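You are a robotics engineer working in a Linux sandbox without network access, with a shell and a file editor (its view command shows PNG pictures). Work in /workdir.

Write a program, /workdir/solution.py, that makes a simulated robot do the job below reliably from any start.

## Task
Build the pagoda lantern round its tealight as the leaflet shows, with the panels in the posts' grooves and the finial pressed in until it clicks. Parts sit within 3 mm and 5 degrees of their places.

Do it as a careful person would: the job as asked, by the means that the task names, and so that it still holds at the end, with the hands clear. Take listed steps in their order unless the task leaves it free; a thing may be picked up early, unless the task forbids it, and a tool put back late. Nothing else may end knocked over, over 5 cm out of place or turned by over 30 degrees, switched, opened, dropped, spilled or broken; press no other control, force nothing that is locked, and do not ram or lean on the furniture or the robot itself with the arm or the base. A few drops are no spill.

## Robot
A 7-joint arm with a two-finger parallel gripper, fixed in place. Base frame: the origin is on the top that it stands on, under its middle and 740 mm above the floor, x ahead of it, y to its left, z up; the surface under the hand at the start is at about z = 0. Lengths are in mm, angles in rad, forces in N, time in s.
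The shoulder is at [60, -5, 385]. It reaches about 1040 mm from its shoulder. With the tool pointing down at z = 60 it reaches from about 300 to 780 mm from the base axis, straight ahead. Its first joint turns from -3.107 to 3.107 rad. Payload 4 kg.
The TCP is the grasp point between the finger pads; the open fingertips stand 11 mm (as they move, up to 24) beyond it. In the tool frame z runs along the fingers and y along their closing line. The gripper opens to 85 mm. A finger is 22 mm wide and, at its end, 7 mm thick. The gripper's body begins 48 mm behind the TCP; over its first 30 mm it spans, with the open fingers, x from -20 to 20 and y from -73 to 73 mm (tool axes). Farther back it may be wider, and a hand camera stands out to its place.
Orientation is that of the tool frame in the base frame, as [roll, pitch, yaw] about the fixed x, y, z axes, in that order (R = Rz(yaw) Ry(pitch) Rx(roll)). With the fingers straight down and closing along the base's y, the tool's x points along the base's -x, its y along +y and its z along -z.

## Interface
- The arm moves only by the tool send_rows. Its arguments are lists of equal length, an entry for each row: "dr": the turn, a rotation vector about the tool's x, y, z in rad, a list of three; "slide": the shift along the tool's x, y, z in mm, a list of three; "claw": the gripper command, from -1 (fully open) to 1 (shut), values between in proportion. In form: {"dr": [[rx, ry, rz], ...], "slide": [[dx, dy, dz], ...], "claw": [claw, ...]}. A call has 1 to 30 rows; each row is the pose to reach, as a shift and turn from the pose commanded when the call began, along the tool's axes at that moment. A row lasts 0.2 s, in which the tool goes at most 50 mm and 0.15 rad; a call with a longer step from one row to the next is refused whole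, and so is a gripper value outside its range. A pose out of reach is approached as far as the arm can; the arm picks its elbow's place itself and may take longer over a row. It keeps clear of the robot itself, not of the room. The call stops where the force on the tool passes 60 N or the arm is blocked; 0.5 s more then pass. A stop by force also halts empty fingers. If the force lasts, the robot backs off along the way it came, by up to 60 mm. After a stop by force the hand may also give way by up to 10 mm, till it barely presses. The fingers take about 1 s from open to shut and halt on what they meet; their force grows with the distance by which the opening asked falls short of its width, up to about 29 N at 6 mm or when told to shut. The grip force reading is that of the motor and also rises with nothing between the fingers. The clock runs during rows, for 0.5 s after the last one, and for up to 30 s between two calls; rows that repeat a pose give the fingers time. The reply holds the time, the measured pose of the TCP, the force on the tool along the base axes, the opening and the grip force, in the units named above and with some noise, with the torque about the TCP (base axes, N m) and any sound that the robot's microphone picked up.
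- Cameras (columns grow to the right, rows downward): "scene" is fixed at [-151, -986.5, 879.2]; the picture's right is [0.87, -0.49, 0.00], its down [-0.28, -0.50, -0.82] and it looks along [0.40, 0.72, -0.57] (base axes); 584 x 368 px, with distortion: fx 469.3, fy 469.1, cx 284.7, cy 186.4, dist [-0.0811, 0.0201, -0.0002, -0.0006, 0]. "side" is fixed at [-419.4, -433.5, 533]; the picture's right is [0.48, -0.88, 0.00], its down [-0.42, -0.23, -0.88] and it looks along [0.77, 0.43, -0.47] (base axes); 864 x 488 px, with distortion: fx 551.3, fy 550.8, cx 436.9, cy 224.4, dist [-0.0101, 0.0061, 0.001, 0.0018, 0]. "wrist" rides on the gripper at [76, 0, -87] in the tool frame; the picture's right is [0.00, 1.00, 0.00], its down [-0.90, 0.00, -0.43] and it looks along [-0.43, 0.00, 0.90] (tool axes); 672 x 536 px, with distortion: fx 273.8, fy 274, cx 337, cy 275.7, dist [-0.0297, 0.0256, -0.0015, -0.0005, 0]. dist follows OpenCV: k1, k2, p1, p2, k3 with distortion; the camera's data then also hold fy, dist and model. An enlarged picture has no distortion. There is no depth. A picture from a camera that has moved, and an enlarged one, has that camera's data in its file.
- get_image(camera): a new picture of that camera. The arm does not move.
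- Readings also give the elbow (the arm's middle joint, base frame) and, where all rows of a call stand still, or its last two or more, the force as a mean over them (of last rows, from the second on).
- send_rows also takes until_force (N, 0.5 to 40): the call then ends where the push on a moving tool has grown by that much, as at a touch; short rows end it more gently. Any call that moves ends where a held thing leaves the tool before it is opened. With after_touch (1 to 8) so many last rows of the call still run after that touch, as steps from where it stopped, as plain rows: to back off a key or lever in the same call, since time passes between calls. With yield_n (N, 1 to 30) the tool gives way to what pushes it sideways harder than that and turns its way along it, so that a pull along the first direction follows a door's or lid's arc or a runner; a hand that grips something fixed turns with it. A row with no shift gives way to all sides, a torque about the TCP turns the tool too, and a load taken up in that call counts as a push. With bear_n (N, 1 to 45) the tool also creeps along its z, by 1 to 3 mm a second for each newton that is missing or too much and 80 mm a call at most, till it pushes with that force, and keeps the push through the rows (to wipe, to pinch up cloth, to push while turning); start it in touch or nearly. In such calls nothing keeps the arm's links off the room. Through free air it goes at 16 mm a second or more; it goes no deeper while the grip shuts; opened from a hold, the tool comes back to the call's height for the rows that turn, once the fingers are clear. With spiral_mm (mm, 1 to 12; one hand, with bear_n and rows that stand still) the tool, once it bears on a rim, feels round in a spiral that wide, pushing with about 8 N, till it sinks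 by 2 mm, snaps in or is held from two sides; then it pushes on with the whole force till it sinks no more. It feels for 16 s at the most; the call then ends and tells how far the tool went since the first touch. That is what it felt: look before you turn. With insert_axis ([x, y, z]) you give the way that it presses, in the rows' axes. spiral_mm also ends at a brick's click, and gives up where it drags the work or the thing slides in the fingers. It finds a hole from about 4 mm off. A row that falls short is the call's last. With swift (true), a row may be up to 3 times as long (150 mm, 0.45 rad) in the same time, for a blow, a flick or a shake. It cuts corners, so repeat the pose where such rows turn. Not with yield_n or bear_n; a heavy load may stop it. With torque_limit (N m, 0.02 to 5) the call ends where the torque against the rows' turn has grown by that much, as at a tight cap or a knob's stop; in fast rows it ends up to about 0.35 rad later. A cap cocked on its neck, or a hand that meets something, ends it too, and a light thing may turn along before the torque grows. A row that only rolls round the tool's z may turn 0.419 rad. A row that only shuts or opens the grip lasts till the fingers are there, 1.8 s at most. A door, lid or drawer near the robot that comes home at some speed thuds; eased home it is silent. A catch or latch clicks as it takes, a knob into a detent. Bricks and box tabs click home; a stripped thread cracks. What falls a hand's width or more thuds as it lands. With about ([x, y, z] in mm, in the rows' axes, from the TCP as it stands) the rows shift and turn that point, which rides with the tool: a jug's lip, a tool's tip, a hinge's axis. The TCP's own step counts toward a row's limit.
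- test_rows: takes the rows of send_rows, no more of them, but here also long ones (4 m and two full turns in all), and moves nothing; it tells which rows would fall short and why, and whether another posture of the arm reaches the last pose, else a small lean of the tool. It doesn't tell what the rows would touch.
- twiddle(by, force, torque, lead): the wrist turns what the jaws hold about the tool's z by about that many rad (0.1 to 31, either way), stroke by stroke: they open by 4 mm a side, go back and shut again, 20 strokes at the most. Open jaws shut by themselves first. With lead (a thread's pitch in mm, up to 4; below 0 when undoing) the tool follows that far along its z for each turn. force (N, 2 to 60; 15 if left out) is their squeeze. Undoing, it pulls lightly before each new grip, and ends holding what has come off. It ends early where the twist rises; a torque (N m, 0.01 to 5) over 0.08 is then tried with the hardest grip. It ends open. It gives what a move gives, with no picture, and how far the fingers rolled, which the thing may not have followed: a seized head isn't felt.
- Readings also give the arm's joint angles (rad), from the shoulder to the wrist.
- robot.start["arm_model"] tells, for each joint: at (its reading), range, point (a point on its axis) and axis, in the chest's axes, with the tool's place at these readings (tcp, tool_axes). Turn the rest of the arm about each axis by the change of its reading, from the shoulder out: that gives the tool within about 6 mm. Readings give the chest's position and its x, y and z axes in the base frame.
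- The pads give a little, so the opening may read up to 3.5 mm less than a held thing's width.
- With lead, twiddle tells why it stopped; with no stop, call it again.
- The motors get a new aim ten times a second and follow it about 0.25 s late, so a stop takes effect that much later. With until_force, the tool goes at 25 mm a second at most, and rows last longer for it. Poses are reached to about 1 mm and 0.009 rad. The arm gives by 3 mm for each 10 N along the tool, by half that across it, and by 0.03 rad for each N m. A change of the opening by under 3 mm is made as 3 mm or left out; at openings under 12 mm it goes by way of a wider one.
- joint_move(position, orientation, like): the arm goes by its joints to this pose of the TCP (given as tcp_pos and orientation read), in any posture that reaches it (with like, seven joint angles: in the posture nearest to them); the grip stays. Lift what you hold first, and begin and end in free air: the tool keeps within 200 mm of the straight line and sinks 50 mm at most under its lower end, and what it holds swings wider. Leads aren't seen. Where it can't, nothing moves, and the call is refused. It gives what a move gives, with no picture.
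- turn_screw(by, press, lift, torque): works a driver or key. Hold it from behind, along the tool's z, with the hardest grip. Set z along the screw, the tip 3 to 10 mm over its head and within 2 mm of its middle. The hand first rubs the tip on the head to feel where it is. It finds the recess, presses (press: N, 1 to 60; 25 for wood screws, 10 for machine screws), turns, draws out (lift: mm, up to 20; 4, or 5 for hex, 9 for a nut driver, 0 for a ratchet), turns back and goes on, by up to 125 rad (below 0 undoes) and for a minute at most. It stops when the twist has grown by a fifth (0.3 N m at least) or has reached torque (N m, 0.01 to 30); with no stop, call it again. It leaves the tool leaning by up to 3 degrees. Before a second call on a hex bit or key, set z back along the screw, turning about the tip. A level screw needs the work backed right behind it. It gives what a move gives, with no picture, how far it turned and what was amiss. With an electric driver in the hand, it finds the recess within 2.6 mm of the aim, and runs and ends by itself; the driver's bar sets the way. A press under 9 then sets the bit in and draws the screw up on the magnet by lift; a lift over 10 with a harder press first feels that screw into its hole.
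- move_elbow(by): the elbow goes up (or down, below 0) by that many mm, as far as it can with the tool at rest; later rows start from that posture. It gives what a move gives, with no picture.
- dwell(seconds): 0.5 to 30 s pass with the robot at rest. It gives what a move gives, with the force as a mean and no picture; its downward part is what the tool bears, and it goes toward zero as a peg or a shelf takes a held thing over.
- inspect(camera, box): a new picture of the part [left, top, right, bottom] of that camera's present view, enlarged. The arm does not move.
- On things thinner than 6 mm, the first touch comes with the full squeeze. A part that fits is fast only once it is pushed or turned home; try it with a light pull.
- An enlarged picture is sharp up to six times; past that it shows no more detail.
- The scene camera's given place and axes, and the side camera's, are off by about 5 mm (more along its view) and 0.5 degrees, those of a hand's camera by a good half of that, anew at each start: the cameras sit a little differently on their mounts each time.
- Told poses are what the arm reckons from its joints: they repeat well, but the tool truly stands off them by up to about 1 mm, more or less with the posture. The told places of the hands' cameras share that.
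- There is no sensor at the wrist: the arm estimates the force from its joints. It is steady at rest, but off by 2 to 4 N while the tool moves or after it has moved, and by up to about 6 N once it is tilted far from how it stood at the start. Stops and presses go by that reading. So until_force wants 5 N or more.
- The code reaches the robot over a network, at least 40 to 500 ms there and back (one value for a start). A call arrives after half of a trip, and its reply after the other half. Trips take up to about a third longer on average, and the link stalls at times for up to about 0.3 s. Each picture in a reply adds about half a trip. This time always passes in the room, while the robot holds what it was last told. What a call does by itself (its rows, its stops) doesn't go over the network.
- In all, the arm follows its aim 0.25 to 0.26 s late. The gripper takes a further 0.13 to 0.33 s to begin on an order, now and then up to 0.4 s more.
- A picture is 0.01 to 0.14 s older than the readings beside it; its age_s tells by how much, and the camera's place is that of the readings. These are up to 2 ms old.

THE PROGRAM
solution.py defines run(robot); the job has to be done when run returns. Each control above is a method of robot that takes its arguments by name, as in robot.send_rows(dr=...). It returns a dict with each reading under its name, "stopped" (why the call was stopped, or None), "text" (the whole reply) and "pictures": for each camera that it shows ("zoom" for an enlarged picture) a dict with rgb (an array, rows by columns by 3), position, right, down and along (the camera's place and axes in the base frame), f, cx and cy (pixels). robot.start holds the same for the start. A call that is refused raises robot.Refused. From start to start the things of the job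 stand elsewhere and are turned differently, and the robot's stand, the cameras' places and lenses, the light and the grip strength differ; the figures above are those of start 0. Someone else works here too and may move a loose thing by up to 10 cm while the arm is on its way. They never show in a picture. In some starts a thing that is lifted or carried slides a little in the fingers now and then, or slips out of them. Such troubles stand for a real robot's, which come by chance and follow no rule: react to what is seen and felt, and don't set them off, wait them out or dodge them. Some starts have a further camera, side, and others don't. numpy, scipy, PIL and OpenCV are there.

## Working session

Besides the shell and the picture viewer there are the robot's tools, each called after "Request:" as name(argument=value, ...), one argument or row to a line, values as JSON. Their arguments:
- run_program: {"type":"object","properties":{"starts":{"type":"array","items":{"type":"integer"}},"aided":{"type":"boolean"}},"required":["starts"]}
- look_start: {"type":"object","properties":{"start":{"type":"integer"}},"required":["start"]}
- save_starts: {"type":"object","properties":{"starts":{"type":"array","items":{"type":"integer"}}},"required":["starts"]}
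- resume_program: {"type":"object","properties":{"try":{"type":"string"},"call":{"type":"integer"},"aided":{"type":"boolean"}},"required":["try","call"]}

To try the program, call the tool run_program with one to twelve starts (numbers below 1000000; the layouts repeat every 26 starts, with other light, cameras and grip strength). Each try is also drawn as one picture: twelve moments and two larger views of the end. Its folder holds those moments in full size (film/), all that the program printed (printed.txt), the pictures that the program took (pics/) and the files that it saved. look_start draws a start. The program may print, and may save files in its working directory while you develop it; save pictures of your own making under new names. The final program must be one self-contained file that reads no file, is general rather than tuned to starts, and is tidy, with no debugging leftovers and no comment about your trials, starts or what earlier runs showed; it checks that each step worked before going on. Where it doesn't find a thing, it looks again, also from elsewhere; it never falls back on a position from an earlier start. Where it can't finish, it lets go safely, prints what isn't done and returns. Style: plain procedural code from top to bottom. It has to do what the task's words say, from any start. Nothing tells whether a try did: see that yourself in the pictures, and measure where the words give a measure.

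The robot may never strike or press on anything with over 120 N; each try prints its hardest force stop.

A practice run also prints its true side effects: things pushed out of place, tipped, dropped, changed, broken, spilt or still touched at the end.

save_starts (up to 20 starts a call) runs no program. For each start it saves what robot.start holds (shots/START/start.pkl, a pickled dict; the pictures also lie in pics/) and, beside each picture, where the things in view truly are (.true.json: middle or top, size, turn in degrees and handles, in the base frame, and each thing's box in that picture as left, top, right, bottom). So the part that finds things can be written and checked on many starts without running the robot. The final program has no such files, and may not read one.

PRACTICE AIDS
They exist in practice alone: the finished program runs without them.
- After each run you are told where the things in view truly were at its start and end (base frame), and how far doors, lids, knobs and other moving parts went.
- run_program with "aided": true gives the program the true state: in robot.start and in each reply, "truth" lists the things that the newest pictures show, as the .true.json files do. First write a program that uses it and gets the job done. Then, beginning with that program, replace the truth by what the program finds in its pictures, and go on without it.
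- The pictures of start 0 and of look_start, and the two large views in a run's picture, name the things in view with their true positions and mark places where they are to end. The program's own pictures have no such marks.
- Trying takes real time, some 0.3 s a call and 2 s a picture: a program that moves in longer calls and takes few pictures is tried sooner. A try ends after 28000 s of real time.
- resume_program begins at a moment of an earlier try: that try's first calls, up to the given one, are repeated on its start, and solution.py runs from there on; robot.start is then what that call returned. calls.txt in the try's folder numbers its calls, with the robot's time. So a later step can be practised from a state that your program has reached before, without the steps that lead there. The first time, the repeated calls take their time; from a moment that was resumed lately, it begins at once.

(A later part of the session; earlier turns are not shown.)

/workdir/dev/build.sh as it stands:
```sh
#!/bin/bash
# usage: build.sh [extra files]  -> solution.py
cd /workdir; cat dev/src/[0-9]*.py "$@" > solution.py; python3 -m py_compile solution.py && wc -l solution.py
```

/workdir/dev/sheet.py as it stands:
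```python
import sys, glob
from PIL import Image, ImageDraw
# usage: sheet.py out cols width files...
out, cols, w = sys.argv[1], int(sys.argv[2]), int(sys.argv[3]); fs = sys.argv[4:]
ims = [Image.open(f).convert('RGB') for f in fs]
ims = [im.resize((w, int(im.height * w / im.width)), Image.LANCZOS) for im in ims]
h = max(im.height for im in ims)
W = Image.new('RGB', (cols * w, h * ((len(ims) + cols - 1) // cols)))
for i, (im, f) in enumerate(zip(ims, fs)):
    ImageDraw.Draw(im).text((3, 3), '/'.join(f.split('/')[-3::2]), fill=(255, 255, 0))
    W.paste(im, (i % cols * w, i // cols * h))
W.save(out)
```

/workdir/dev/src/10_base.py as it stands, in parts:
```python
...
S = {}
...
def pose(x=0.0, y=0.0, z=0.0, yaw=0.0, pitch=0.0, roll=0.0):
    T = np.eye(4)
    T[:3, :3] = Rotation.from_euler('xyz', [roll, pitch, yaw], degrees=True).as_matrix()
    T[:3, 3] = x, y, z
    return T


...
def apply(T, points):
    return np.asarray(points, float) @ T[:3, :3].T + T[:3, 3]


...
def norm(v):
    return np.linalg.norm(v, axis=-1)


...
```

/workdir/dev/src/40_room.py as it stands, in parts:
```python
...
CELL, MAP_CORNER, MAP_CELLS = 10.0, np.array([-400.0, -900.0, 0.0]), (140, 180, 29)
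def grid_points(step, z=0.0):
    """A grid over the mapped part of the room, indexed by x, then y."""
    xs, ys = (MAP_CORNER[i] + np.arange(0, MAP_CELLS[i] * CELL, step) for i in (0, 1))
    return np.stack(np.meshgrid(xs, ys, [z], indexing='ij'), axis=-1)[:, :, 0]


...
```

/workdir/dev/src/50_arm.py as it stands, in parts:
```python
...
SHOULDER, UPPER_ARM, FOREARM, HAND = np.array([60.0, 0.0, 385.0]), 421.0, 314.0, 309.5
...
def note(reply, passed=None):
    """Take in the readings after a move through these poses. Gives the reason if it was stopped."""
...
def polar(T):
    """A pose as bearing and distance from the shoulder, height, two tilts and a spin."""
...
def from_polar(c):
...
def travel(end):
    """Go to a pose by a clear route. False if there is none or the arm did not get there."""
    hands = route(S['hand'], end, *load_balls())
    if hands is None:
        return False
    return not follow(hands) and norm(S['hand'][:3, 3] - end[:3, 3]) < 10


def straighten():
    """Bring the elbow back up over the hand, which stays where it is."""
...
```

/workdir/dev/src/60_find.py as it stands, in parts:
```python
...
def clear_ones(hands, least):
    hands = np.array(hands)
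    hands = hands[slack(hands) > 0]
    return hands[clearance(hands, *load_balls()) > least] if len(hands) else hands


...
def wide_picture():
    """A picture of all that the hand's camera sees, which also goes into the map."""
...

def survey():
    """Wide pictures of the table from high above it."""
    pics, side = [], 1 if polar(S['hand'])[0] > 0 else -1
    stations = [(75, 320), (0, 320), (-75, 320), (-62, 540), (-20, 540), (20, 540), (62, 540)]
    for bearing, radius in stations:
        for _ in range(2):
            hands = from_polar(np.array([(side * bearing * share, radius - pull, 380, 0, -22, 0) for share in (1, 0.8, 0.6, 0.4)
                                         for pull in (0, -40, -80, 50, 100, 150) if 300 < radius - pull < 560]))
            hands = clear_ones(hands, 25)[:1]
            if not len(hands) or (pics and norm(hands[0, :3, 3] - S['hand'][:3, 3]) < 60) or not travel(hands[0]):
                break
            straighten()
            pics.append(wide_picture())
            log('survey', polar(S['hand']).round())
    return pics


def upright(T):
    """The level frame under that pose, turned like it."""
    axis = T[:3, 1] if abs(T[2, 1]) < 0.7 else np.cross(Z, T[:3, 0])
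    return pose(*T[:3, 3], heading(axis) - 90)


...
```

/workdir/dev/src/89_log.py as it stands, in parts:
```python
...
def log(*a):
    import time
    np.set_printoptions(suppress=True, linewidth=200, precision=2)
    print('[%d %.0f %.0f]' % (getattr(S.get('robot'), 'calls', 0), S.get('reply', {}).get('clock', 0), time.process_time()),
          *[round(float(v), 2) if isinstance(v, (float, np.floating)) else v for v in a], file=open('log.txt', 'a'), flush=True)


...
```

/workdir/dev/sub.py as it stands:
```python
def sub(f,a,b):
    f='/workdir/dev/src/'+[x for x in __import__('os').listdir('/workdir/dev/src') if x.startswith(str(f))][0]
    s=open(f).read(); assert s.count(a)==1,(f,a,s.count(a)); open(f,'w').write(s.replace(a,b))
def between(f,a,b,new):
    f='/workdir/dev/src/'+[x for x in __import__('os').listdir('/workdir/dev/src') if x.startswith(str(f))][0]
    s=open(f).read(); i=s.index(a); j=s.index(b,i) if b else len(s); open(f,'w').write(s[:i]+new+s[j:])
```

```bash
cd /workdir; cat dev/src/80_run.py; cat /tmp/t.py; cat dev/surv.py dev/st.py dev/off.py
```

```text
# ---------------------------------------------------------------- the job
# A step: the part, what it goes on, its pose there, how deep it goes in, and from how far back
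# and how high over its way in the hand's camera sees both.

POSTS = [pose(yaw=90 * k) @ pose(SOCKET_AT, SOCKET_AT, SOCKET_FLOOR) for k in range(4)]
PANELS = [pose(yaw=90 * k) @ pose(0, SOCKET_AT, PLINTH_TOP) for k in range(4)]
POST_TOP = SOCKET_FLOOR + POST_LENGTH
STEPS = ([('tealight', 'plinth', [pose(z=RECESS_FLOOR)], PLINTH_TOP - RECESS_FLOOR, 0, 22)]
         + [('post', 'plinth', POSTS, PLINTH_TOP - SOCKET_FLOOR, 0, 16)] * 4
         + [('panel', 'plinth', PANELS, POST_TOP - PLINTH_TOP, 15, 35)] * 4
         + [('large roof', 'plinth', [pose(z=POST_TOP - 7)], 7, 70, 25),
            ('upper storey', 'large roof', [pose(z=45)], 9, 10, 22),
            ('small roof', 'upper storey', [pose(z=43)], 7, 55, 20),
            ('finial', 'small roof', [pose(z=35)], 10, 0, 16)])


def begin(robot):
    S.clear()
    S.update(robot=robot, claw=-1.0, held=None, things=[], racks=[], wide=[], filled=np.ones(MAP_CELLS, bool),
             table=np.zeros(MAP_CELLS[:2], bool), model=robot.start['arm_model'])
    note(dict(robot.start, **{'joint angles': S['model']['at']}))
    shots = robot.start['pictures']
    S['mount'] = S['told mount'] = inv(S['hand']) @ camera_pose(shots['wrist'])
    S['lens'] = picture(shots['wrist'], True)
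    S['fixed'] = [picture(shots[name], False) for name in shots if name != 'wrist']
    for pic in S['fixed']:
        pic['wood'] = wood_colour(pic)
    map_walls(S['fixed'])
    carve(S['fixed'])
    draw_in()
    S['wood'] = wood_colour(snap())


def find_kit():
    """Find the plinth, set the hand's camera right by it, and find the parts. False if there is no plinth."""
    pics = survey()
    find('plinth', 1, pics)
    for _ in range(4):
        plinth = loose('plinth')
        if plinth and calibrate(plinth[0]):
            plinth[0]['built'] = True
            break
        find_again('plinth', plinth[0]['pose'][:3, 3] if plinth else None)
    else:
        return False
    for name, count in KIT.items():
        if name != 'plinth':
            find(name, count, pics)
    carve(S['fixed'] + S['wide'])
    return True


def look_round(thing):
    """Map what stands near a thing, the wooden holder included."""
    if look_down_on(middle(thing), 300):
        pic = wide_picture()
        if not loose('holder'):
            find('holder', 1, [pic], middle(thing), 150)


def free_spots(thing):
    """Poses on bare table for a thing that rests as it does now, the nearest first."""
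    rest, size = inv(upright(thing['pose']) @ pose(z=-thing['pose'][2, 3])) @ thing['pose'], norm(outline(thing['name'], np.eye(4))[:, :2]).max()
    ground = grid_points(40).reshape(-1, 3)
    ground = ground[(np.abs(norm(ground - SHOULDER * (1, 1, 0)) - 440) < 140) & (ground[:, 0] > 100)]
    rings = [ground + (r * np.cos(a), r * np.sin(a), 18) for r in (0, size / 2 + 15, size + 30) for a in np.arange(8) * np.pi / 4]
    ground = ground[room_at(np.array(rings), np.zeros(len(ground)), (thing,)).min(axis=0) > 12]
    ground = ground[np.argsort(norm(ground - middle(thing)))]
    return [pose(*spot) @ rest for spot in ground]


def set_down(T):
    """Put the held part on the table at that pose. False if it is still held."""
    thing, out = S['held'], inv(S['grip'])
    if travel(raised(T, 30) @ out) and holding():
        see_held(snap(outline(thing['name'], S['hand'] @ S['grip'], 8)))
        out = inv(S['grip'])
        follow([raised(T, h) @ out for h in np.r_[25:5:-5, 5:-5:-1]], until_force=6)
        height = (S['hand'] @ S['grip'])[2, 3] - T[2, 3]
        log('set down', height)
        if holding() and height < 6:
            let_go()
        elif holding():
            go(raised(S['aim'], 25), 5)
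    return not holding()


def shift(thing, goals, rise):
    """Move a thing that can't be brought to its goal as it lies to a spot from which it can."""
    spots = free_spots(thing)
    for spot in spots[:40:4]:
        turned = [pose(*spot[:2, 3], 0, yaw) @ pose(*-spot[:2, 3]) @ spot for yaw in range(0, 360, 30)]
        onward = [(plan(dict(name=thing['name'], pose=T), goals, rise), T) for T in turned]
        onward = [T for _, T in sorted(((way[0], T) for way, T in onward if way), key=lambda p: p[0])[:4]]
        way = plan(thing, onward, 30) if onward else None
        if way:
            outcome = take(thing, way[1])
            if outcome == 'held':
                set_down(onward[way[2]])
            return outcome
    return None


def put_back(thing, T):
    """Set the held part down where it was taken, or on a free spot."""
    for spot in [T] + free_spots(dict(thing, pose=T))[:24:4]:
        if not holding() or set_down(spot):
            break


def build(name, base_name, places, depth, back, up):
    """Take one part of a kind and put it in one of the places that are still empty."""
    base = built(base_name)[0]
    places = [local for local in places if all(norm((base['pose'] @ local - other['pose'])[:3, 3]) > 15 for other in built(name))]
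    options = [local @ variant for local in places for variant in variants(name)]
    thing, looked = None, False
    for _ in range(8):
        if not loose(name) and not find_again(name, None):
            return False
        if name in ('tealight', 'finial') and not looked:
            looked = True
            look_round(loose(name)[0])
        goals = [base['pose'] @ option @ pose(z=3 * (name == 'finial')) for option in options]
        parts = [part for part in loose(name) if part is thing] or loose(name)
        plans = [(plan(part, goals, depth + up), part) for part in parts]
        plans = [(way, part) for way, part in plans if way]
        if not plans and not looked:
            looked = True
            look_round(parts[0])
            look_round(base)
            continue
        if not plans:
            thing = parts[0]
            outcome = shift(thing, goals, depth + up)
            if outcome is None:
                return False
        else:
            (_, pick, number), thing = min(plans, key=lambda p: p[0][0])
            outcome = take(thing, pick)
        origin = thing['pose']
        if plans and outcome == 'held':
            outcome = put(base, options[number], depth, back, up)
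        if outcome == 'placed':
            thing['built'] = True
            return True
        if holding():
            put_back(thing, origin)
            if holding():
                return False
        if outcome == 'gone':
            find_again(name, middle(thing) * (1, 1, 0))
    return False


def withdraw():
    """Take the hand up and away from the lantern."""
    bearing = polar(S['hand'])[0]
    first_clear(from_polar(np.array([(bearing * share, 400, 440, 0, 0, 0) for share in (1, 0.5, 0)])))


def finish(steps):
    for step in steps:
        checkpoint(len([t for t in S['things'] if t.get('built')]))  # dev
        if not build(*step):
            return step[0] + ' not in place'
    checkpoint(len([t for t in S['things'] if t.get('built')]))  # dev
    return None if press_home(built('finial')[0]) else 'finial not heard to click'


def run(robot):
    robot = Counted(robot)  # dev
    begin(robot)
    undone = finish(STEPS) if find_kit() else 'plinth not found'
    withdraw()
    report()  # dev
    print('Not done: ' + undone if undone else 'The lantern is built and the finial clicked.')
exec(open('/workdir/dev/surv.py').read())
def log(*a): pass
ims=[]
for run in RUNS[:]:
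    fixed,pics,truth=load_survey(run)
    S['things']=[dict(name=[n for n in MODELS if n in t['name']][0],pose=pose(*t['centre'][:2],t['foot_top_z'][0],t['yaw'])) for t in truth if t['name'] not in('leaflet','brass finial')]
    carve(fixed+pics)
    F=S['distance']==0
    H=F.shape[2]-np.argmax(F[:,:,::-1],axis=2); H[~F.any(axis=2)]=0
    im=cv2.applyColorMap((H*8).astype(np.uint8),cv2.COLORMAP_JET)[:,:,::-1].copy(); im[S['walls']<0]//=3
    for t in truth:
        c=((np.array(t['centre'][:2])-MAP_CORNER[:2])/CELL).astype(int); im[c[0],c[1]]=255
    im[40,90]=(255,0,255)
    im=cv2.resize(im[::-1,::-1],None,fx=2.5,fy=2.5,interpolation=0); cv2.putText(im,run[-7:],(3,14),0,0.5,(255,255,255))
    ims.append(im)
    f=[t for t in truth if 'finial' in t['name']][0]
    print(run,[(round(s,2),T[:2,3]) for s,T in guesses(pics,'holder',3)])
sheet(ims,4)
exec(open('/workdir/dev/off.py').read())
import re
def truth_of(layout):
    seen={}
    for d in glob.glob('/workdir/shots/*'):
        if int(d.split('/')[-1])%26==layout:
            for f in glob.glob(d+'/pics/*.true.json'):
                for t in json.load(open(f))['things']: seen[(t['name'],tuple(t['centre']))]=t
    return list(seen.values())
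def load_survey(run, n=7, calibrated=True):
    st=int(run.split('start')[-1]); S.clear()
    S.update(claw=-1.0, held=None, things=[], racks=[], filled=np.ones(MAP_CELLS, bool), table=np.zeros(MAP_CELLS[:2], bool))
    setup(st)
    txt=open(run+'/printed.txt').read()
    m=re.search(r'mount \[(.*?)\] \[(.*?)\]',txt)
    if m and calibrated: S['mount']=S['told mount']@twist(np.r_[np.array(m[1].split(),float),np.radians(np.array(m[2].split(),float))])
    fixed=[load(run+'/pics/000_'+c,hand=False) for c in ('scene',)]
    for p in fixed: p['wood']=wood_colour(p)
    pics=[load(f[:-4]) for f in sorted(glob.glob(run+'/pics/*_wrist.png'))[1:n+1]]
    S['wood']=tuple(np.median([wood_colour(p) for p in pics],axis=0))
    map_walls(fixed+pics)
    return fixed,pics,truth_of(st%26)
RUNS=['runs/008_start0']+sorted(glob.glob('runs/009_*'))
exec(open('/workdir/dev/off.py').read())
def log(*a): print(*a)
def state(run, tag):
    restore(glob.glob('/workdir/runs/%s/state_%s_*.pkl.gz' % (run, tag))[0])
def zoom(run, n, gap=85.):
    f = glob.glob('/workdir/runs/%s/pics/%03d_*.png' % (run, n))[0][:-4]
    return load(f, gap)
# offline helpers
import json, pickle, glob, os, sys, time
for f in sorted(glob.glob('/workdir/dev/src/[0-8]*.py')): exec(compile(open(f).read(), f, 'exec'))
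np.set_printoptions(suppress=True, linewidth=170, precision=2)
def raw_of(f):
    c = json.load(open(f + '.json')); c['rgb'] = cv2.imread(f + '.png')[:, :, ::-1]; return c
def setup(start):
    s = pickle.load(open(f'/workdir/shots/{start}/start.pkl', 'rb'))
    T = pose(*s['tcp_pos'], *np.degrees(s['orientation'])[::-1])
    S['told mount'] = inv(T) @ camera_pose(s['pictures']['wrist']); S['mount'] = S['told mount'].copy(); S['gap'] = 85.; S['wood'] = (0.39, 0.48)
    return s
def load(f, gap=85., hand=True):
    S['gap'] = gap; S['hand'] = camera_pose(raw_of(f)) @ inv(S['told mount'])
    return picture(raw_of(f), hand)
def draw(pic, items, others=(), k=1):
    im = cv2.resize(pic['rgb'].astype(np.uint8), None, fx=k, fy=k, interpolation=cv2.INTER_CUBIC)
    for name, T in items:
        p, uv, n, col = contour(pic, MODELS[name], T, others)
        if not len(p): continue
        off, st = edge_offsets(pic, uv, n, 2)
        for u, o, s in zip(uv, off, st):
            cv2.circle(im, tuple(((u + 0.5) * k * 8 - 4).astype(int)), 9, (0, 255, 0) if abs(o) < 1 and s > 5 else (255, 0, 0), -1, cv2.LINE_AA, 3)
    return im
def sheet(ims, cols, out='/workdir/out/a.png', w=None):
    if w: ims = [cv2.resize(i, (w, int(i.shape[0] * w / i.shape[1])), interpolation=cv2.INTER_AREA) for i in ims]
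    h, w = max(i.shape[0] for i in ims), max(i.shape[1] for i in ims)
    W = np.zeros((h * ((len(ims) + cols - 1) // cols), w * cols, 3), np.uint8)
    for i, im in enumerate(ims): W[i // cols * h:i // cols * h + im.shape[0], i % cols * w:i % cols * w + im.shape[1]] = im
    cv2.imwrite(out, W[:, :, ::-1])
def log(*a): print(*a)
def desc(T):
    return np.r_[T[:3, 3], Rotation.from_matrix(T[:3, :3]).as_euler('xyz', degrees=True)].round(2)
```

```bash
cd /workdir; time python3 /tmp/t.py; ls runs
```

```text
runs/008_start0 [(0.79, array([ 267.5, -267.5])), (0.66, array([-262.5, -500. ])), (0.66, array([-227.5, -535. ]))]
runs/009_start1 [(0.86, array([ 325. , -202.5])), (0.62, array([  25., -770.])), (0.48, array([  27.5, -807.5]))]
runs/009_start11 [(0.84, array([ 277.5, -152.5])), (0.59, array([255. , 202.5])), (0.5, array([232.5, 197.5]))]
runs/009_start12 [(0.69, array([ 380. , -207.5])), (0.69, array([  75. , -777.5])), (0.61, array([  75., -815.]))]
runs/009_start17 [(0.88, array([ 377.5, -202.5])), (0.63, array([  80., -810.])), (0.61, array([  80., -775.]))]
runs/009_start21 [(0.92, array([ 265. , -267.5])), (0.81, array([-180. , -407.5])), (0.8, array([-200. , -427.5]))]
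runs/009_start22 [(0.87, array([ 160. , -372.5])), (0.83, array([-337.5, -562.5])), (0.81, array([-302.5, -527.5]))]
runs/009_start23 [(0.78, array([-132.5,  770. ])), (0.74, array([-170. ,  732.5])), (0.72, array([-190. ,  712.5]))]
runs/009_start24 [(0.78, array([-205. ,  797.5])), (0.77, array([-135.,  770.])), (0.72, array([-92.5, 595. ]))]
runs/009_start25 [(0.92, array([ 377.5, -100. ])), (0.53, array([ 217.5, -637.5])), (0.47, array([ 220., -665.]))]
runs/009_start3 [(0.93, array([ 195., -340.])), (0.83, array([-287.5, -515. ])), (0.81, array([-270. , -497.5]))]
runs/009_start5 [(0.78, array([-130.,  770.])), (0.74, array([-177.5,  722.5])), (0.73, array([-202.5,  797.5]))]
runs/009_start8 [(0.82, array([ 195. , -267.5])), (0.81, array([-262.5, -352.5])), (0.8, array([-245., -370.]))]
003_start21
004_start21
005_start21
006_start22
008_start0
008_start22
009_start1
009_start11
009_start12
009_start17
009_start21
009_start22
009_start23
009_start24
009_start25
009_start3
009_start5
009_start8
010_start22
011_start22
012_start22
013_start22
014_start22
015_start22
016_start22
017_start22
real	0m17.811s
user	0m23.784s
sys	0m0.642s
```

View /workdir/start0/pics/000_scene.png

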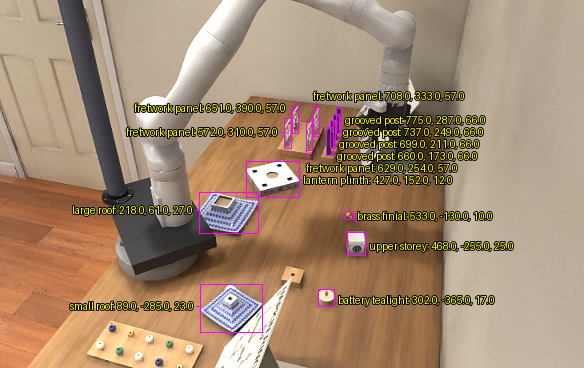

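View /workdir/out/a.png

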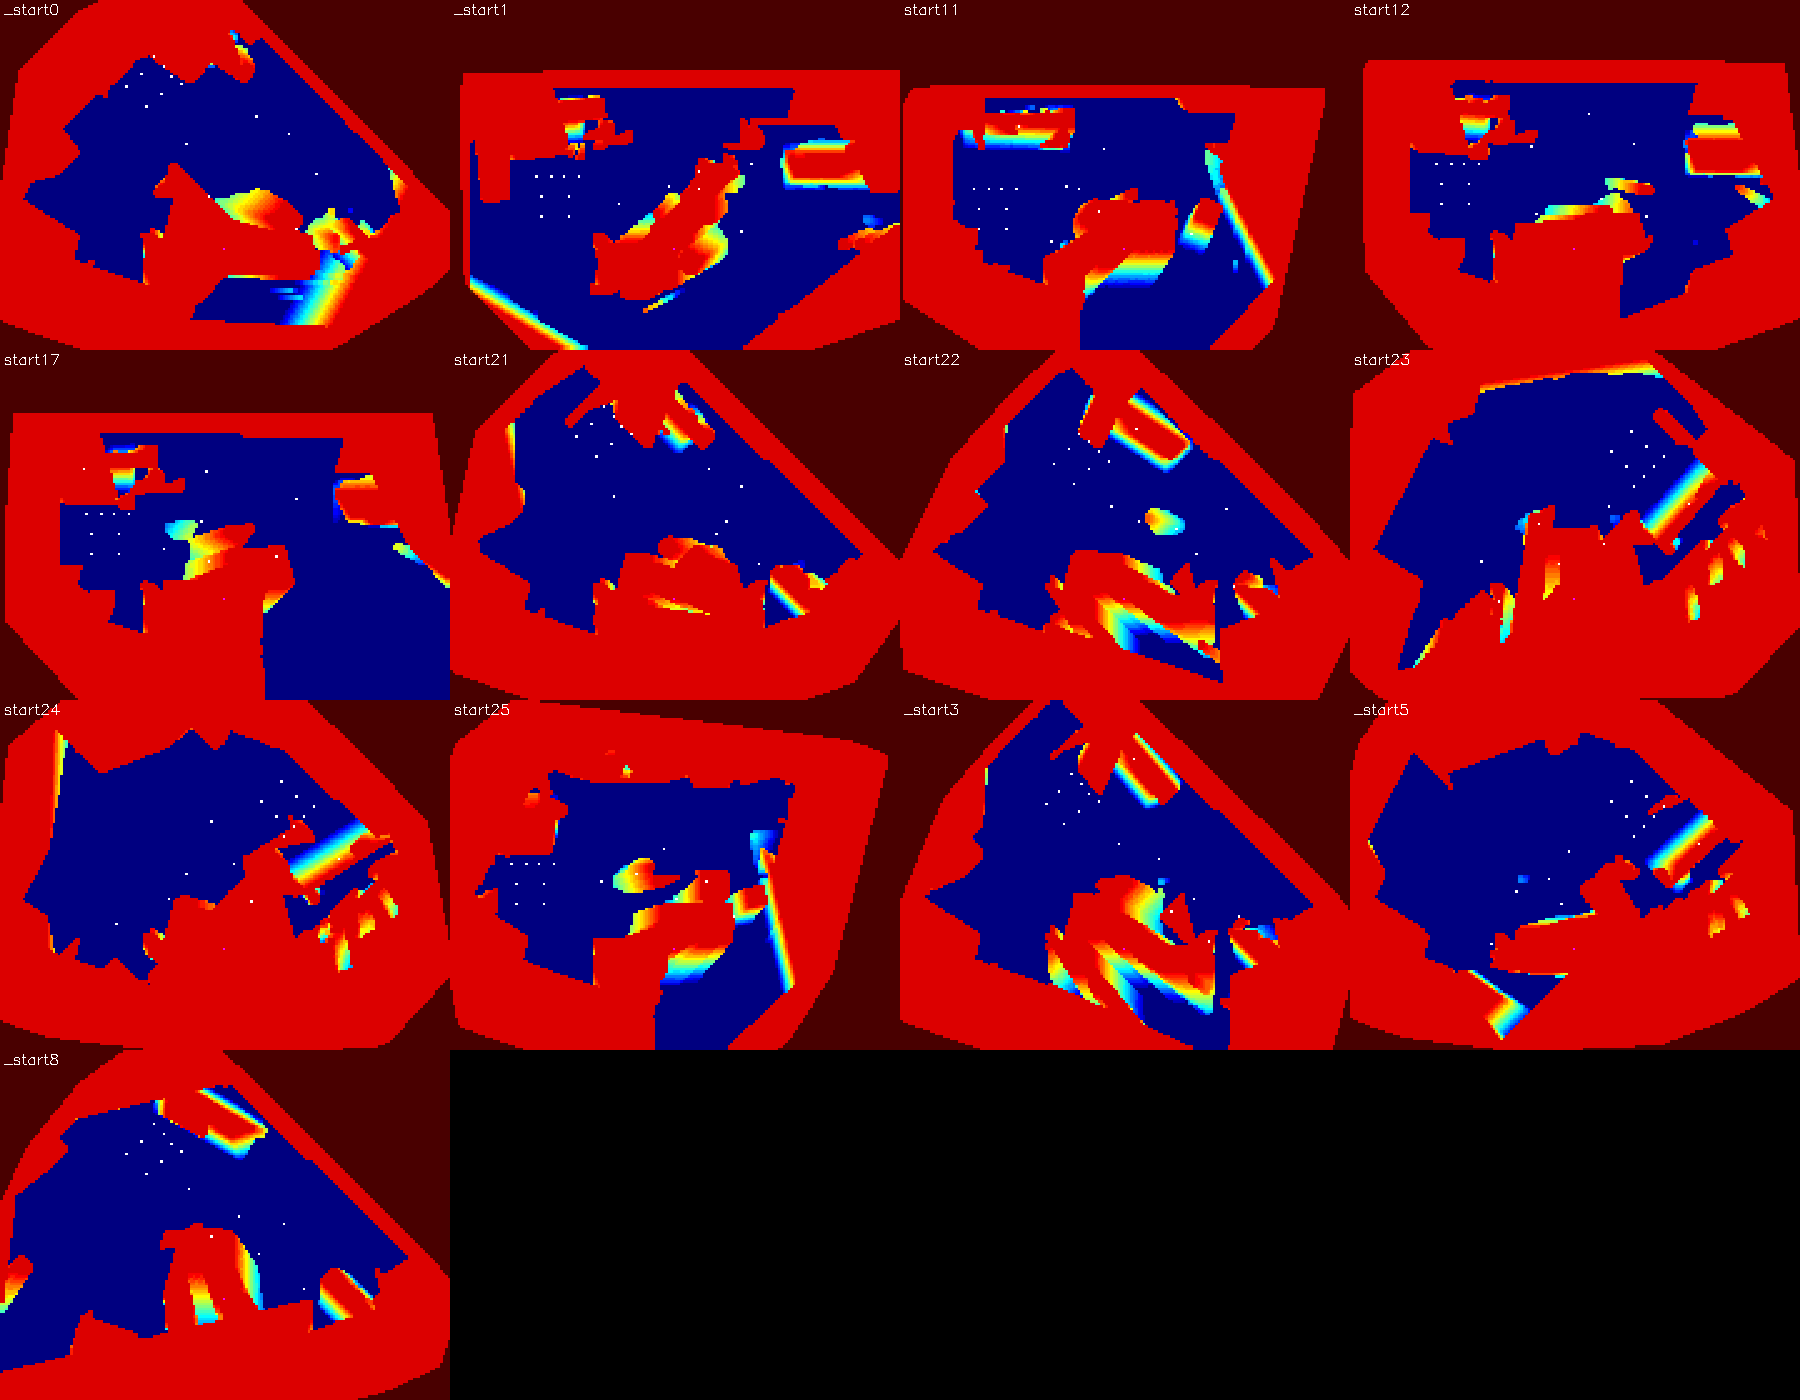

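```bash
cd /workdir; ls runs/016_start22/pics | head -40; head -40 runs/016_start22/log.txt; python3 dev/sheet.py out/b.png 4 450 $(ls runs/016_start22/pics/*_wrist.png | sed -n 2,9p) $(ls runs/009_start25/pics/*_wrist.png | sed -n 1,8p)
```

```text
000_scene.json
000_scene.png
000_side.json
000_side.png
000_wrist.json
000_wrist.png
004_wrist.json
004_wrist.png
010_wrist.json
010_wrist.png
013_wrist.json
013_wrist.png
017_wrist.json
017_wrist.png
020_wrist.json
020_wrist.png
024_wrist.json
024_wrist.png
026_wrist.json
026_wrist.png
030_wrist.json
030_wrist.png
033_wrist.json
033_wrist.png
034_zoom.json
034_zoom.png
036_zoom.json
036_zoom.png
039_zoom.json
039_zoom.png
042_zoom.json
042_zoom.png
044_zoom.json
044_zoom.png
047_zoom.json
047_zoom.png
049_zoom.json
049_zoom.png
052_wrist.json
052_wrist.png
[1 0 1] REPLY send_rows None {'mean force': [0.55, 1.28, 0.0]}
[5 14 1] REPLY send_rows None {'mean force': [-0.27, 1.37, 1.15]}
[7 20 1] survey [-75.11 359.67 379.3    0.   -21.9    0.26]
[8 20 1] REPLY send_rows None {'mean force': [-1.22, 0.26, 0.79]}
[9 26 1] survey [ -0.09 320.9  379.8    0.07 -22.27   0.09]
[10 26 1] REPLY send_rows None {'mean force': [-1.62, 0.41, -0.76]}
[12 34 1] survey [ 74.66 319.79 379.3   -0.21 -22.27   0.01]
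[13 34 1] REPLY send_rows None {'mean force': [-2.38, 1.01, -0.23]}
[14 38 2] survey [ 62.04 540.04 380.    -0.36 -21.96   0.05]
[15 38 2] REPLY send_rows None {'mean force': [-2.18, 1.96, 0.56]}
[17 45 2] survey [ 20.05 539.51 380.8    0.03 -22.04   0.39]
[18 45 2] REPLY send_rows None {'mean force': [-1.61, 1.6, 1.06]}
[19 49 2] survey [-19.93 540.14 381.     0.13 -21.97   0.09]
[20 49 2] REPLY send_rows None {'mean force': [-0.34, 1.74, 1.86]}
[22 56 2] survey [-62.   540.14 380.4   -0.12 -22.2    0.13]
[22 56 4] guess plinth 0.51
[23 56 4] REPLY send_rows None {'mean force': [-2.39, 0.17, 0.52]}
[25 65 4] examine plinth [377.5  60.    0.    0.    0.   52.5] -> [376.87  58.27   3.35   0.04  -0.01  50.56] 1.0
[25 65 4] guess plinth 0.26
[25 65 4] guess plinth 0.18
[25 65 4] guess plinth 0.13
[25 65 4] guess plinth 0.13
[26 65 4] REPLY send_rows None {'mean force': [-1.93, 1.9, 1.4]}
[27 69 5] calibration view [377.79  57.99   3.12   0.16  -0.36  50.47] 1.0
[28 69 5] REPLY send_rows None {'mean force': [-1.63, 1.68, 0.44]}
[29 75 5] calibration view [370.86  54.49   3.43  -0.04   0.3   50.57] 1.0
[30 75 5] REPLY send_rows None {'mean force': [-0.06, 0.51, 1.82]}
[31 82 5] calibration view [374.57  59.3    0.47   0.15   0.06  50.29] 0.92
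[32 82 5] REPLY send_rows None {'mean force': [-1.14, 1.02, 1.38]}
[33 85 6] calibration view [376.64  58.9    0.07   0.11   0.    50.29] 0.99
[34 85 6] REPLY send_rows None {'mean force': [-1.62, 0.71, 1.12]}
[35 91 6] calibration view [379.43  51.59   2.11  -0.16  -0.31  50.42] 1.0
[36 91 6] REPLY send_rows None {'mean force': [-1.16, -0.64, 0.97]}
[37 96 7] calibration view [377.91  51.01   3.39  -0.32  -0.27  50.53] 1.0
[37 96 7] cam anchored 5.41 [1.28 2.61 3.3 ] [ 0.06  0.35 -0.03] [-4.93 -0.98 -0.  ]
[37 96 7] tcp anchored 4.7 [1.21 2.86 3.54] [ 0.05  0.34 -0.02] [-4.45 -1.26 -0.03]
[37 96 7] mount [1.21 2.86 3.54] [ 0.05  0.34 -0.02] plinth [375.05  54.02  -0.03  -0.07  -0.03  50.57] misfit 1.75
[37 96 8] guess large roof 0.6
[38 96 8] REPLY send_rows None {'mean force': [-0.75, 0.28, 0.87]}
[40 103 9] examine large roof [ 292.5 -202.5    0.     0.     0.    45. ] -> [ 288.83 -206.8     0.05   -0.01    0.05   45.2 ] 1.0
```

View /workdir/out/b.png

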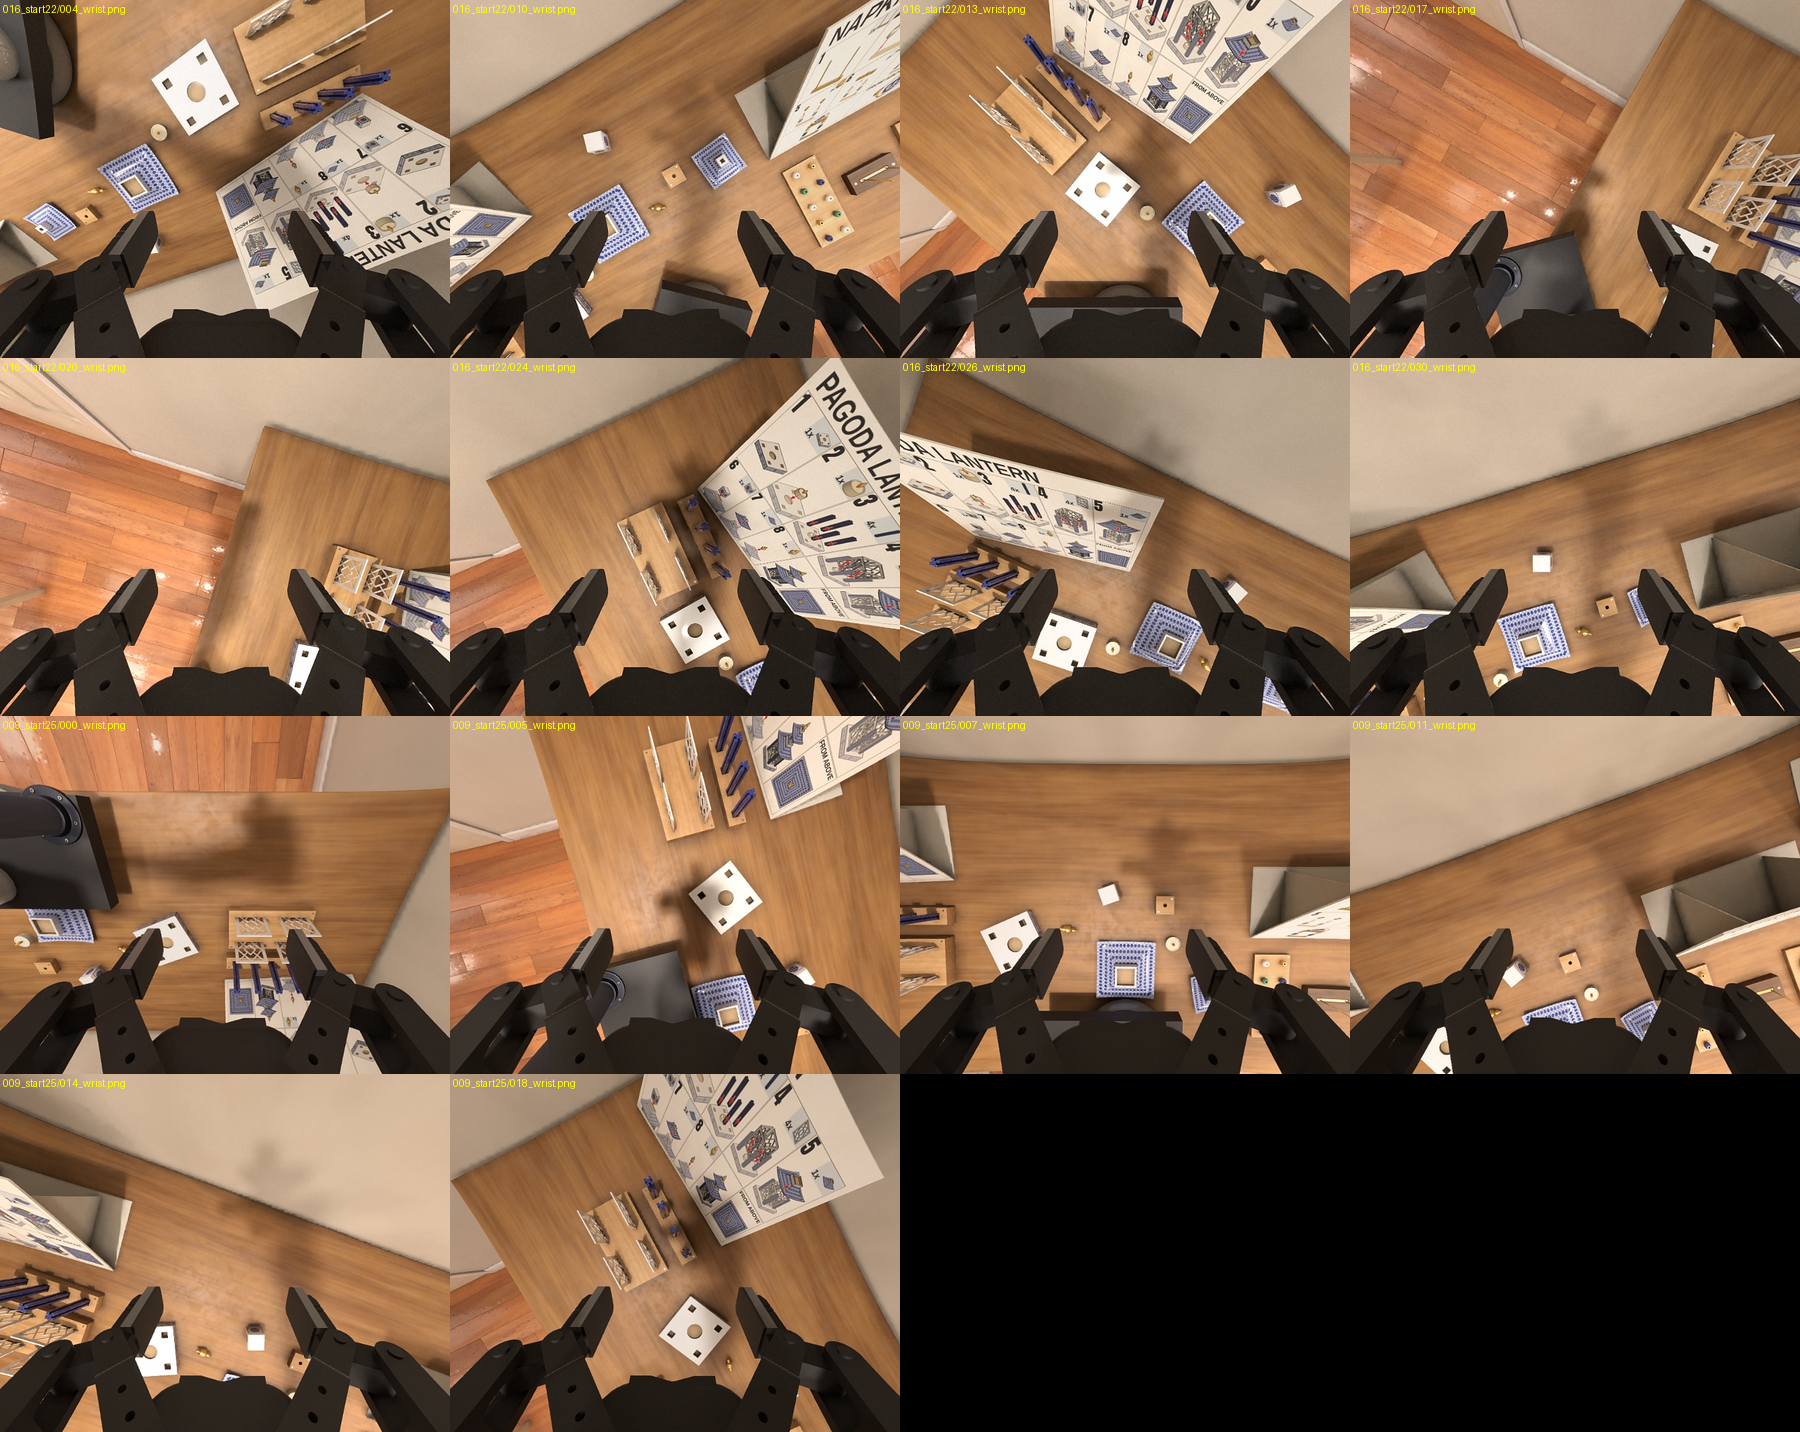

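```bash
cd /workdir; cat > /tmp/e.py <<'EOF'
exec(open('/workdir/dev/sub.py').read())
between(60,'def survey():','def upright','''def survey():
    """Wide pictures of the table from high above it, first facing the stand and then facing outward."""
    pics, here = [], polar(S['hand'])
    side, inward = np.copysign(1, here[0]), np.copysign(150, here[5])
    stations = [(50, 340, inward), (-50, 340, inward), (-75, 320, 0), (0, 320, 0), (75, 320, 0),
                (62, 540, 0), (20, 540, 0), (-20, 540, 0), (-62, 540, 0)]
    for bearing, radius, spin in stations:
        tilts = apply(pose(yaw=spin), -22 * Y)[:2]
        for _ in range(2):
            hands = from_polar(np.array([(side * bearing * share, radius - pull, 380, *tilts, spin) for share in (1, 0.8, 0.6, 0.4)
                                         for pull in (0, -40, -80, 50, 100, 150) if 300 < radius - pull < 560]))
            hands = clear_ones(hands, 25)[:1]
            if not len(hands) or (pics and norm(hands[0, :3, 3] - S['hand'][:3, 3]) < 60) or not travel(hands[0]):
                break
            straighten()
            pics.append(wide_picture())
            log('survey', polar(S['hand']).round())
    return pics


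''')
sub(80,"""    note(dict(robot.start,""","""    S['filled'][norm(grid_points(CELL) - SHOULDER * (1, 1, 0)) < 200] = False
    note(dict(robot.start,""")
EOF
python3 /tmp/e.py; dev/build.sh
```

```text
1702 solution.py
```

Request:
run_program(
  starts=[22,0,3,25],
  aided=true,
)

```text
start 22: the program ran to its end; ended at 835 s after 320 calls; force stops 2, the hardest at 64 N; side effects: none; picture: runs/018_start22/film.png
truly, at the start (base frame, mm): lantern plinth middle [375.0, 54.0, 12.0], turned -129.0 degrees; battery tealight middle [314.0, -60.0, 17.0], turned 178.0 degrees; grooved post middle [669.0, 181.0, 66.0], turned -135.0 degrees; fretwork panel middle [545.0, 284.0, 57.0], turned -135.0 degrees; grooved post middle [631.0, 143.0, 66.0], turned -135.0 degrees; fretwork panel middle [466.0, 204.0, 57.0], turned -135.0 degrees; grooved post middle [593.0, 105.0, 66.0], turned -135.0 degrees; fretwork panel middle [602.0, 227.0, 57.0], turned -135.0 degrees; grooved post middle [554.0, 66.0, 66.0], turned -135.0 degrees; fretwork panel middle [523.0, 148.0, 57.0], turned -135.0 degrees; large roof middle [289.0, -207.0, 27.0], turned 45.0 degrees; upper storey middle [363.0, -404.0, 25.0], turned 28.0 degrees; small roof middle [57.0, -440.0, 23.0], turned 51.0 degrees; brass finial middle [180.0, -281.0, 10.0], turned -26.0 degrees; leaflet middle [689.0, -49.0, 133.0], turned -123.0 degrees
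truly, at the end (base frame, mm): lantern plinth middle [375.0, 54.0, 12.0], turned -129.0 degrees; battery tealight middle [376.0, 54.0, 35.0], turned -154.0 degrees; grooved post middle [381.0, -8.0, 66.0], turned 51.0 degrees; fretwork panel middle [409.0, 26.0, 73.0], turned -129.0 degrees; grooved post middle [314.0, 48.0, 66.0], turned 141.0 degrees; fretwork panel middle [403.0, 88.0, 73.0], turned 141.0 degrees; grooved post middle [438.0, 60.0, 66.0], turned -129.0 degrees; fretwork panel middle [348.0, 20.0, 73.0], turned 141.0 degrees; grooved post middle [369.0, 116.0, 66.0], turned 141.0 degrees; fretwork panel middle [341.0, 82.0, 73.0], turned -129.0 degrees; large roof middle [376.0, 53.0, 144.0], turned 141.0 degrees; upper storey middle [375.0, 53.0, 187.0], turned 141.0 degrees; small roof middle [374.0, 53.0, 228.0], turned 141.0 degrees; brass finial middle [374.0, 53.0, 264.0], turned 110.0 degrees; leaflet middle [689.0, -49.0, 133.0], turned -123.0 degrees
Not done: finial not heard to click

start 0: the program ran to its end; ended at 293 s after 105 calls; force stops 0; side effects: none; picture: runs/018_start0/film.png
truly, at the start (base frame, mm): lantern plinth middle [427.0, 152.0, 12.0], turned -95.0 degrees; battery tealight middle [302.0, -365.0, 17.0], turned -46.0 degrees; grooved post middle [775.0, 287.0, 66.0], turned -135.0 degrees; fretwork panel middle [651.0, 390.0, 57.0], turned -135.0 degrees; grooved post middle [737.0, 249.0, 66.0], turned -135.0 degrees; fretwork panel middle [572.0, 310.0, 57.0], turned -135.0 degrees; grooved post middle [699.0, 211.0, 66.0], turned -135.0 degrees; fretwork panel middle [708.0, 333.0, 57.0], turned -135.0 degrees; grooved post middle [660.0, 173.0, 66.0], turned -135.0 degrees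; fretwork panel middle [629.0, 254.0, 57.0], turned -135.0 degrees; large roof middle [218.0, 61.0, 27.0], turned -138.0 degrees; upper storey middle [468.0, -255.0, 25.0], turned 151.0 degrees; small roof middle [89.0, -285.0, 23.0], turned -66.0 degrees; brass finial middle [533.0, -130.0, 10.0], turned 32.0 degrees
truly, at the end (base frame, mm): lantern plinth middle [427.0, 152.0, 12.0], turned -95.0 degrees; battery tealight middle [427.0, 153.0, 35.0], turned 38.0 degrees; grooved post middle [775.0, 287.0, 66.0], turned -135.0 degrees; fretwork panel middle [651.0, 390.0, 57.0], turned -135.0 degrees; grooved post middle [737.0, 249.0, 66.0], turned -135.0 degrees; fretwork panel middle [572.0, 310.0, 57.0], turned -135.0 degrees; grooved post middle [699.0, 211.0, 66.0], turned -135.0 degrees; fretwork panel middle [708.0, 333.0, 57.0], turned -135.0 degrees; grooved post middle [660.0, 173.0, 66.0], turned -135.0 degrees; fretwork panel middle [629.0, 254.0, 57.0], turned -135.0 degrees; large roof middle [218.0, 61.0, 27.0], turned -138.0 degrees; upper storey middle [468.0, -255.0, 25.0], turned 151.0 degrees; small roof middle [89.0, -285.0, 23.0], turned -66.0 degrees; brass finial middle [533.0, -130.0, 10.0], turned 32.0 degrees
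Not done: tealight not in place

start 3: the program ran to its end; ended at 294 s after 102 calls; force stops 0; side effects: none; picture: runs/018_start3/film.png
truly, at the start (base frame, mm): lantern plinth middle [428.0, 20.0, 12.0], turned 180.0 degrees; battery tealight middle [133.0, -457.0, 17.0], turned -46.0 degrees; grooved post middle [704.0, 216.0, 66.0], turned -135.0 degrees; fretwork panel middle [581.0, 319.0, 57.0], turned -135.0 degrees; grooved post middle [666.0, 178.0, 66.0], turned -135.0 degrees; fretwork panel middle [501.0, 240.0, 57.0], turned -135.0 degrees; grooved post middle [628.0, 140.0, 66.0], turned -135.0 degrees; fretwork panel middle [637.0, 262.0, 57.0], turned -135.0 degrees; grooved post middle [590.0, 102.0, 66.0], turned -135.0 degrees; fretwork panel middle [558.0, 183.0, 57.0], turned -135.0 degrees; large roof middle [152.0, -187.0, 27.0], turned -131.0 degrees; upper storey middle [361.0, -139.0, 25.0], turned -124.0 degrees; small roof middle [37.0, -332.0, 23.0], turned -38.0 degrees; brass finial middle [206.0, -277.0, 10.0], turned 39.0 degrees; leaflet middle [760.0, -32.0, 133.0], turned -139.0 degrees
truly, at the end (base frame, mm): lantern plinth middle [428.0, 20.0, 12.0], turned 180.0 degrees; battery tealight middle [429.0, 20.0, 35.0], turned 44.0 degrees; grooved post middle [704.0, 216.0, 66.0], turned -135.0 degrees; fretwork panel middle [581.0, 319.0, 57.0], turned -135.0 degrees; grooved post middle [666.0, 178.0, 66.0], turned -135.0 degrees; fretwork panel middle [501.0, 240.0, 57.0], turned -135.0 degrees; grooved post middle [628.0, 140.0, 66.0], turned -135.0 degrees; fretwork panel middle [637.0, 262.0, 57.0], turned -135.0 degrees; grooved post middle [590.0, 102.0, 66.0], turned -135.0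 degrees; fretwork panel middle [558.0, 183.0, 57.0], turned -135.0 degrees; large roof middle [152.0, -187.0, 27.0], turned -131.0 degrees; upper storey middle [361.0, -139.0, 25.0], turned -124.0 degrees; small roof middle [37.0, -332.0, 23.0], turned -38.0 degrees; brass finial middle [206.0, -277.0, 10.0], turned 39.0 degrees
Not done: tealight not in place

start 25: the program ran to its end; ended at 904 s after 366 calls; force stops 2, the hardest at 63 N; side effects: none; picture: runs/018_start25/film.png
truly, at the start (base frame, mm): lantern plinth middle [271.0, 291.0, 12.0], turned -66.0 degrees; battery tealight middle [274.0, -126.0, 17.0], turned 172.0 degrees; grooved post middle [345.0, 651.0, 66.0], turned -90.0 degrees; fretwork panel middle [185.0, 636.0, 57.0], turned -90.0 degrees; grooved post middle [345.0, 597.0, 66.0], turned -90.0 degrees; fretwork panel middle [185.0, 524.0, 57.0], turned -90.0 degrees; grooved post middle [345.0, 543.0, 66.0], turned -90.0 degrees; fretwork panel middle [265.0, 636.0, 57.0], turned -90.0 degrees; grooved post middle [345.0, 489.0, 66.0], turned -90.0 degrees; fretwork panel middle [265.0, 524.0, 57.0], turned -90.0 degrees; large roof middle [200.0, -1.0, 27.0], turned -91.0 degrees; upper storey middle [404.0, 42.0, 25.0], turned 110.0 degrees; small roof middle [138.0, -237.0, 23.0], turned -80.0 degrees; brass finial middle [309.0, 152.0, 10.0], turned -146.0 degrees
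truly, at the end (base frame, mm): lantern plinth middle [271.0, 291.0, 12.0], turned -66.0 degrees; battery tealight middle [271.0, 291.0, 35.0], turned -119.0 degrees; grooved post middle [213.0, 314.0, 66.0], turned -156.0 degrees; fretwork panel middle [311.0, 309.0, 73.0], turned -66.0 degrees; grooved post middle [293.0, 349.0, 66.0], turned 114.0 degrees; fretwork panel middle [253.0, 332.0, 73.0], turned -156.0 degrees; grooved post middle [329.0, 269.0, 66.0], turned 114.0 degrees; fretwork panel middle [231.0, 273.0, 73.0], turned 114.0 degrees; grooved post middle [249.0, 233.0, 66.0], turned 114.0 degrees; fretwork panel middle [289.0, 251.0, 73.0], turned -156.0 degrees; large roof middle [271.0, 291.0, 144.0], turned -66.0 degrees; upper storey middle [271.0, 291.0, 187.0], turned 114.0 degrees; small roof middle [272.0, 291.0, 228.0], turned 24.0 degrees; brass finial middle [272.0, 291.0, 264.0], turned -29.0 degrees
Not done: finial not heard to click
```

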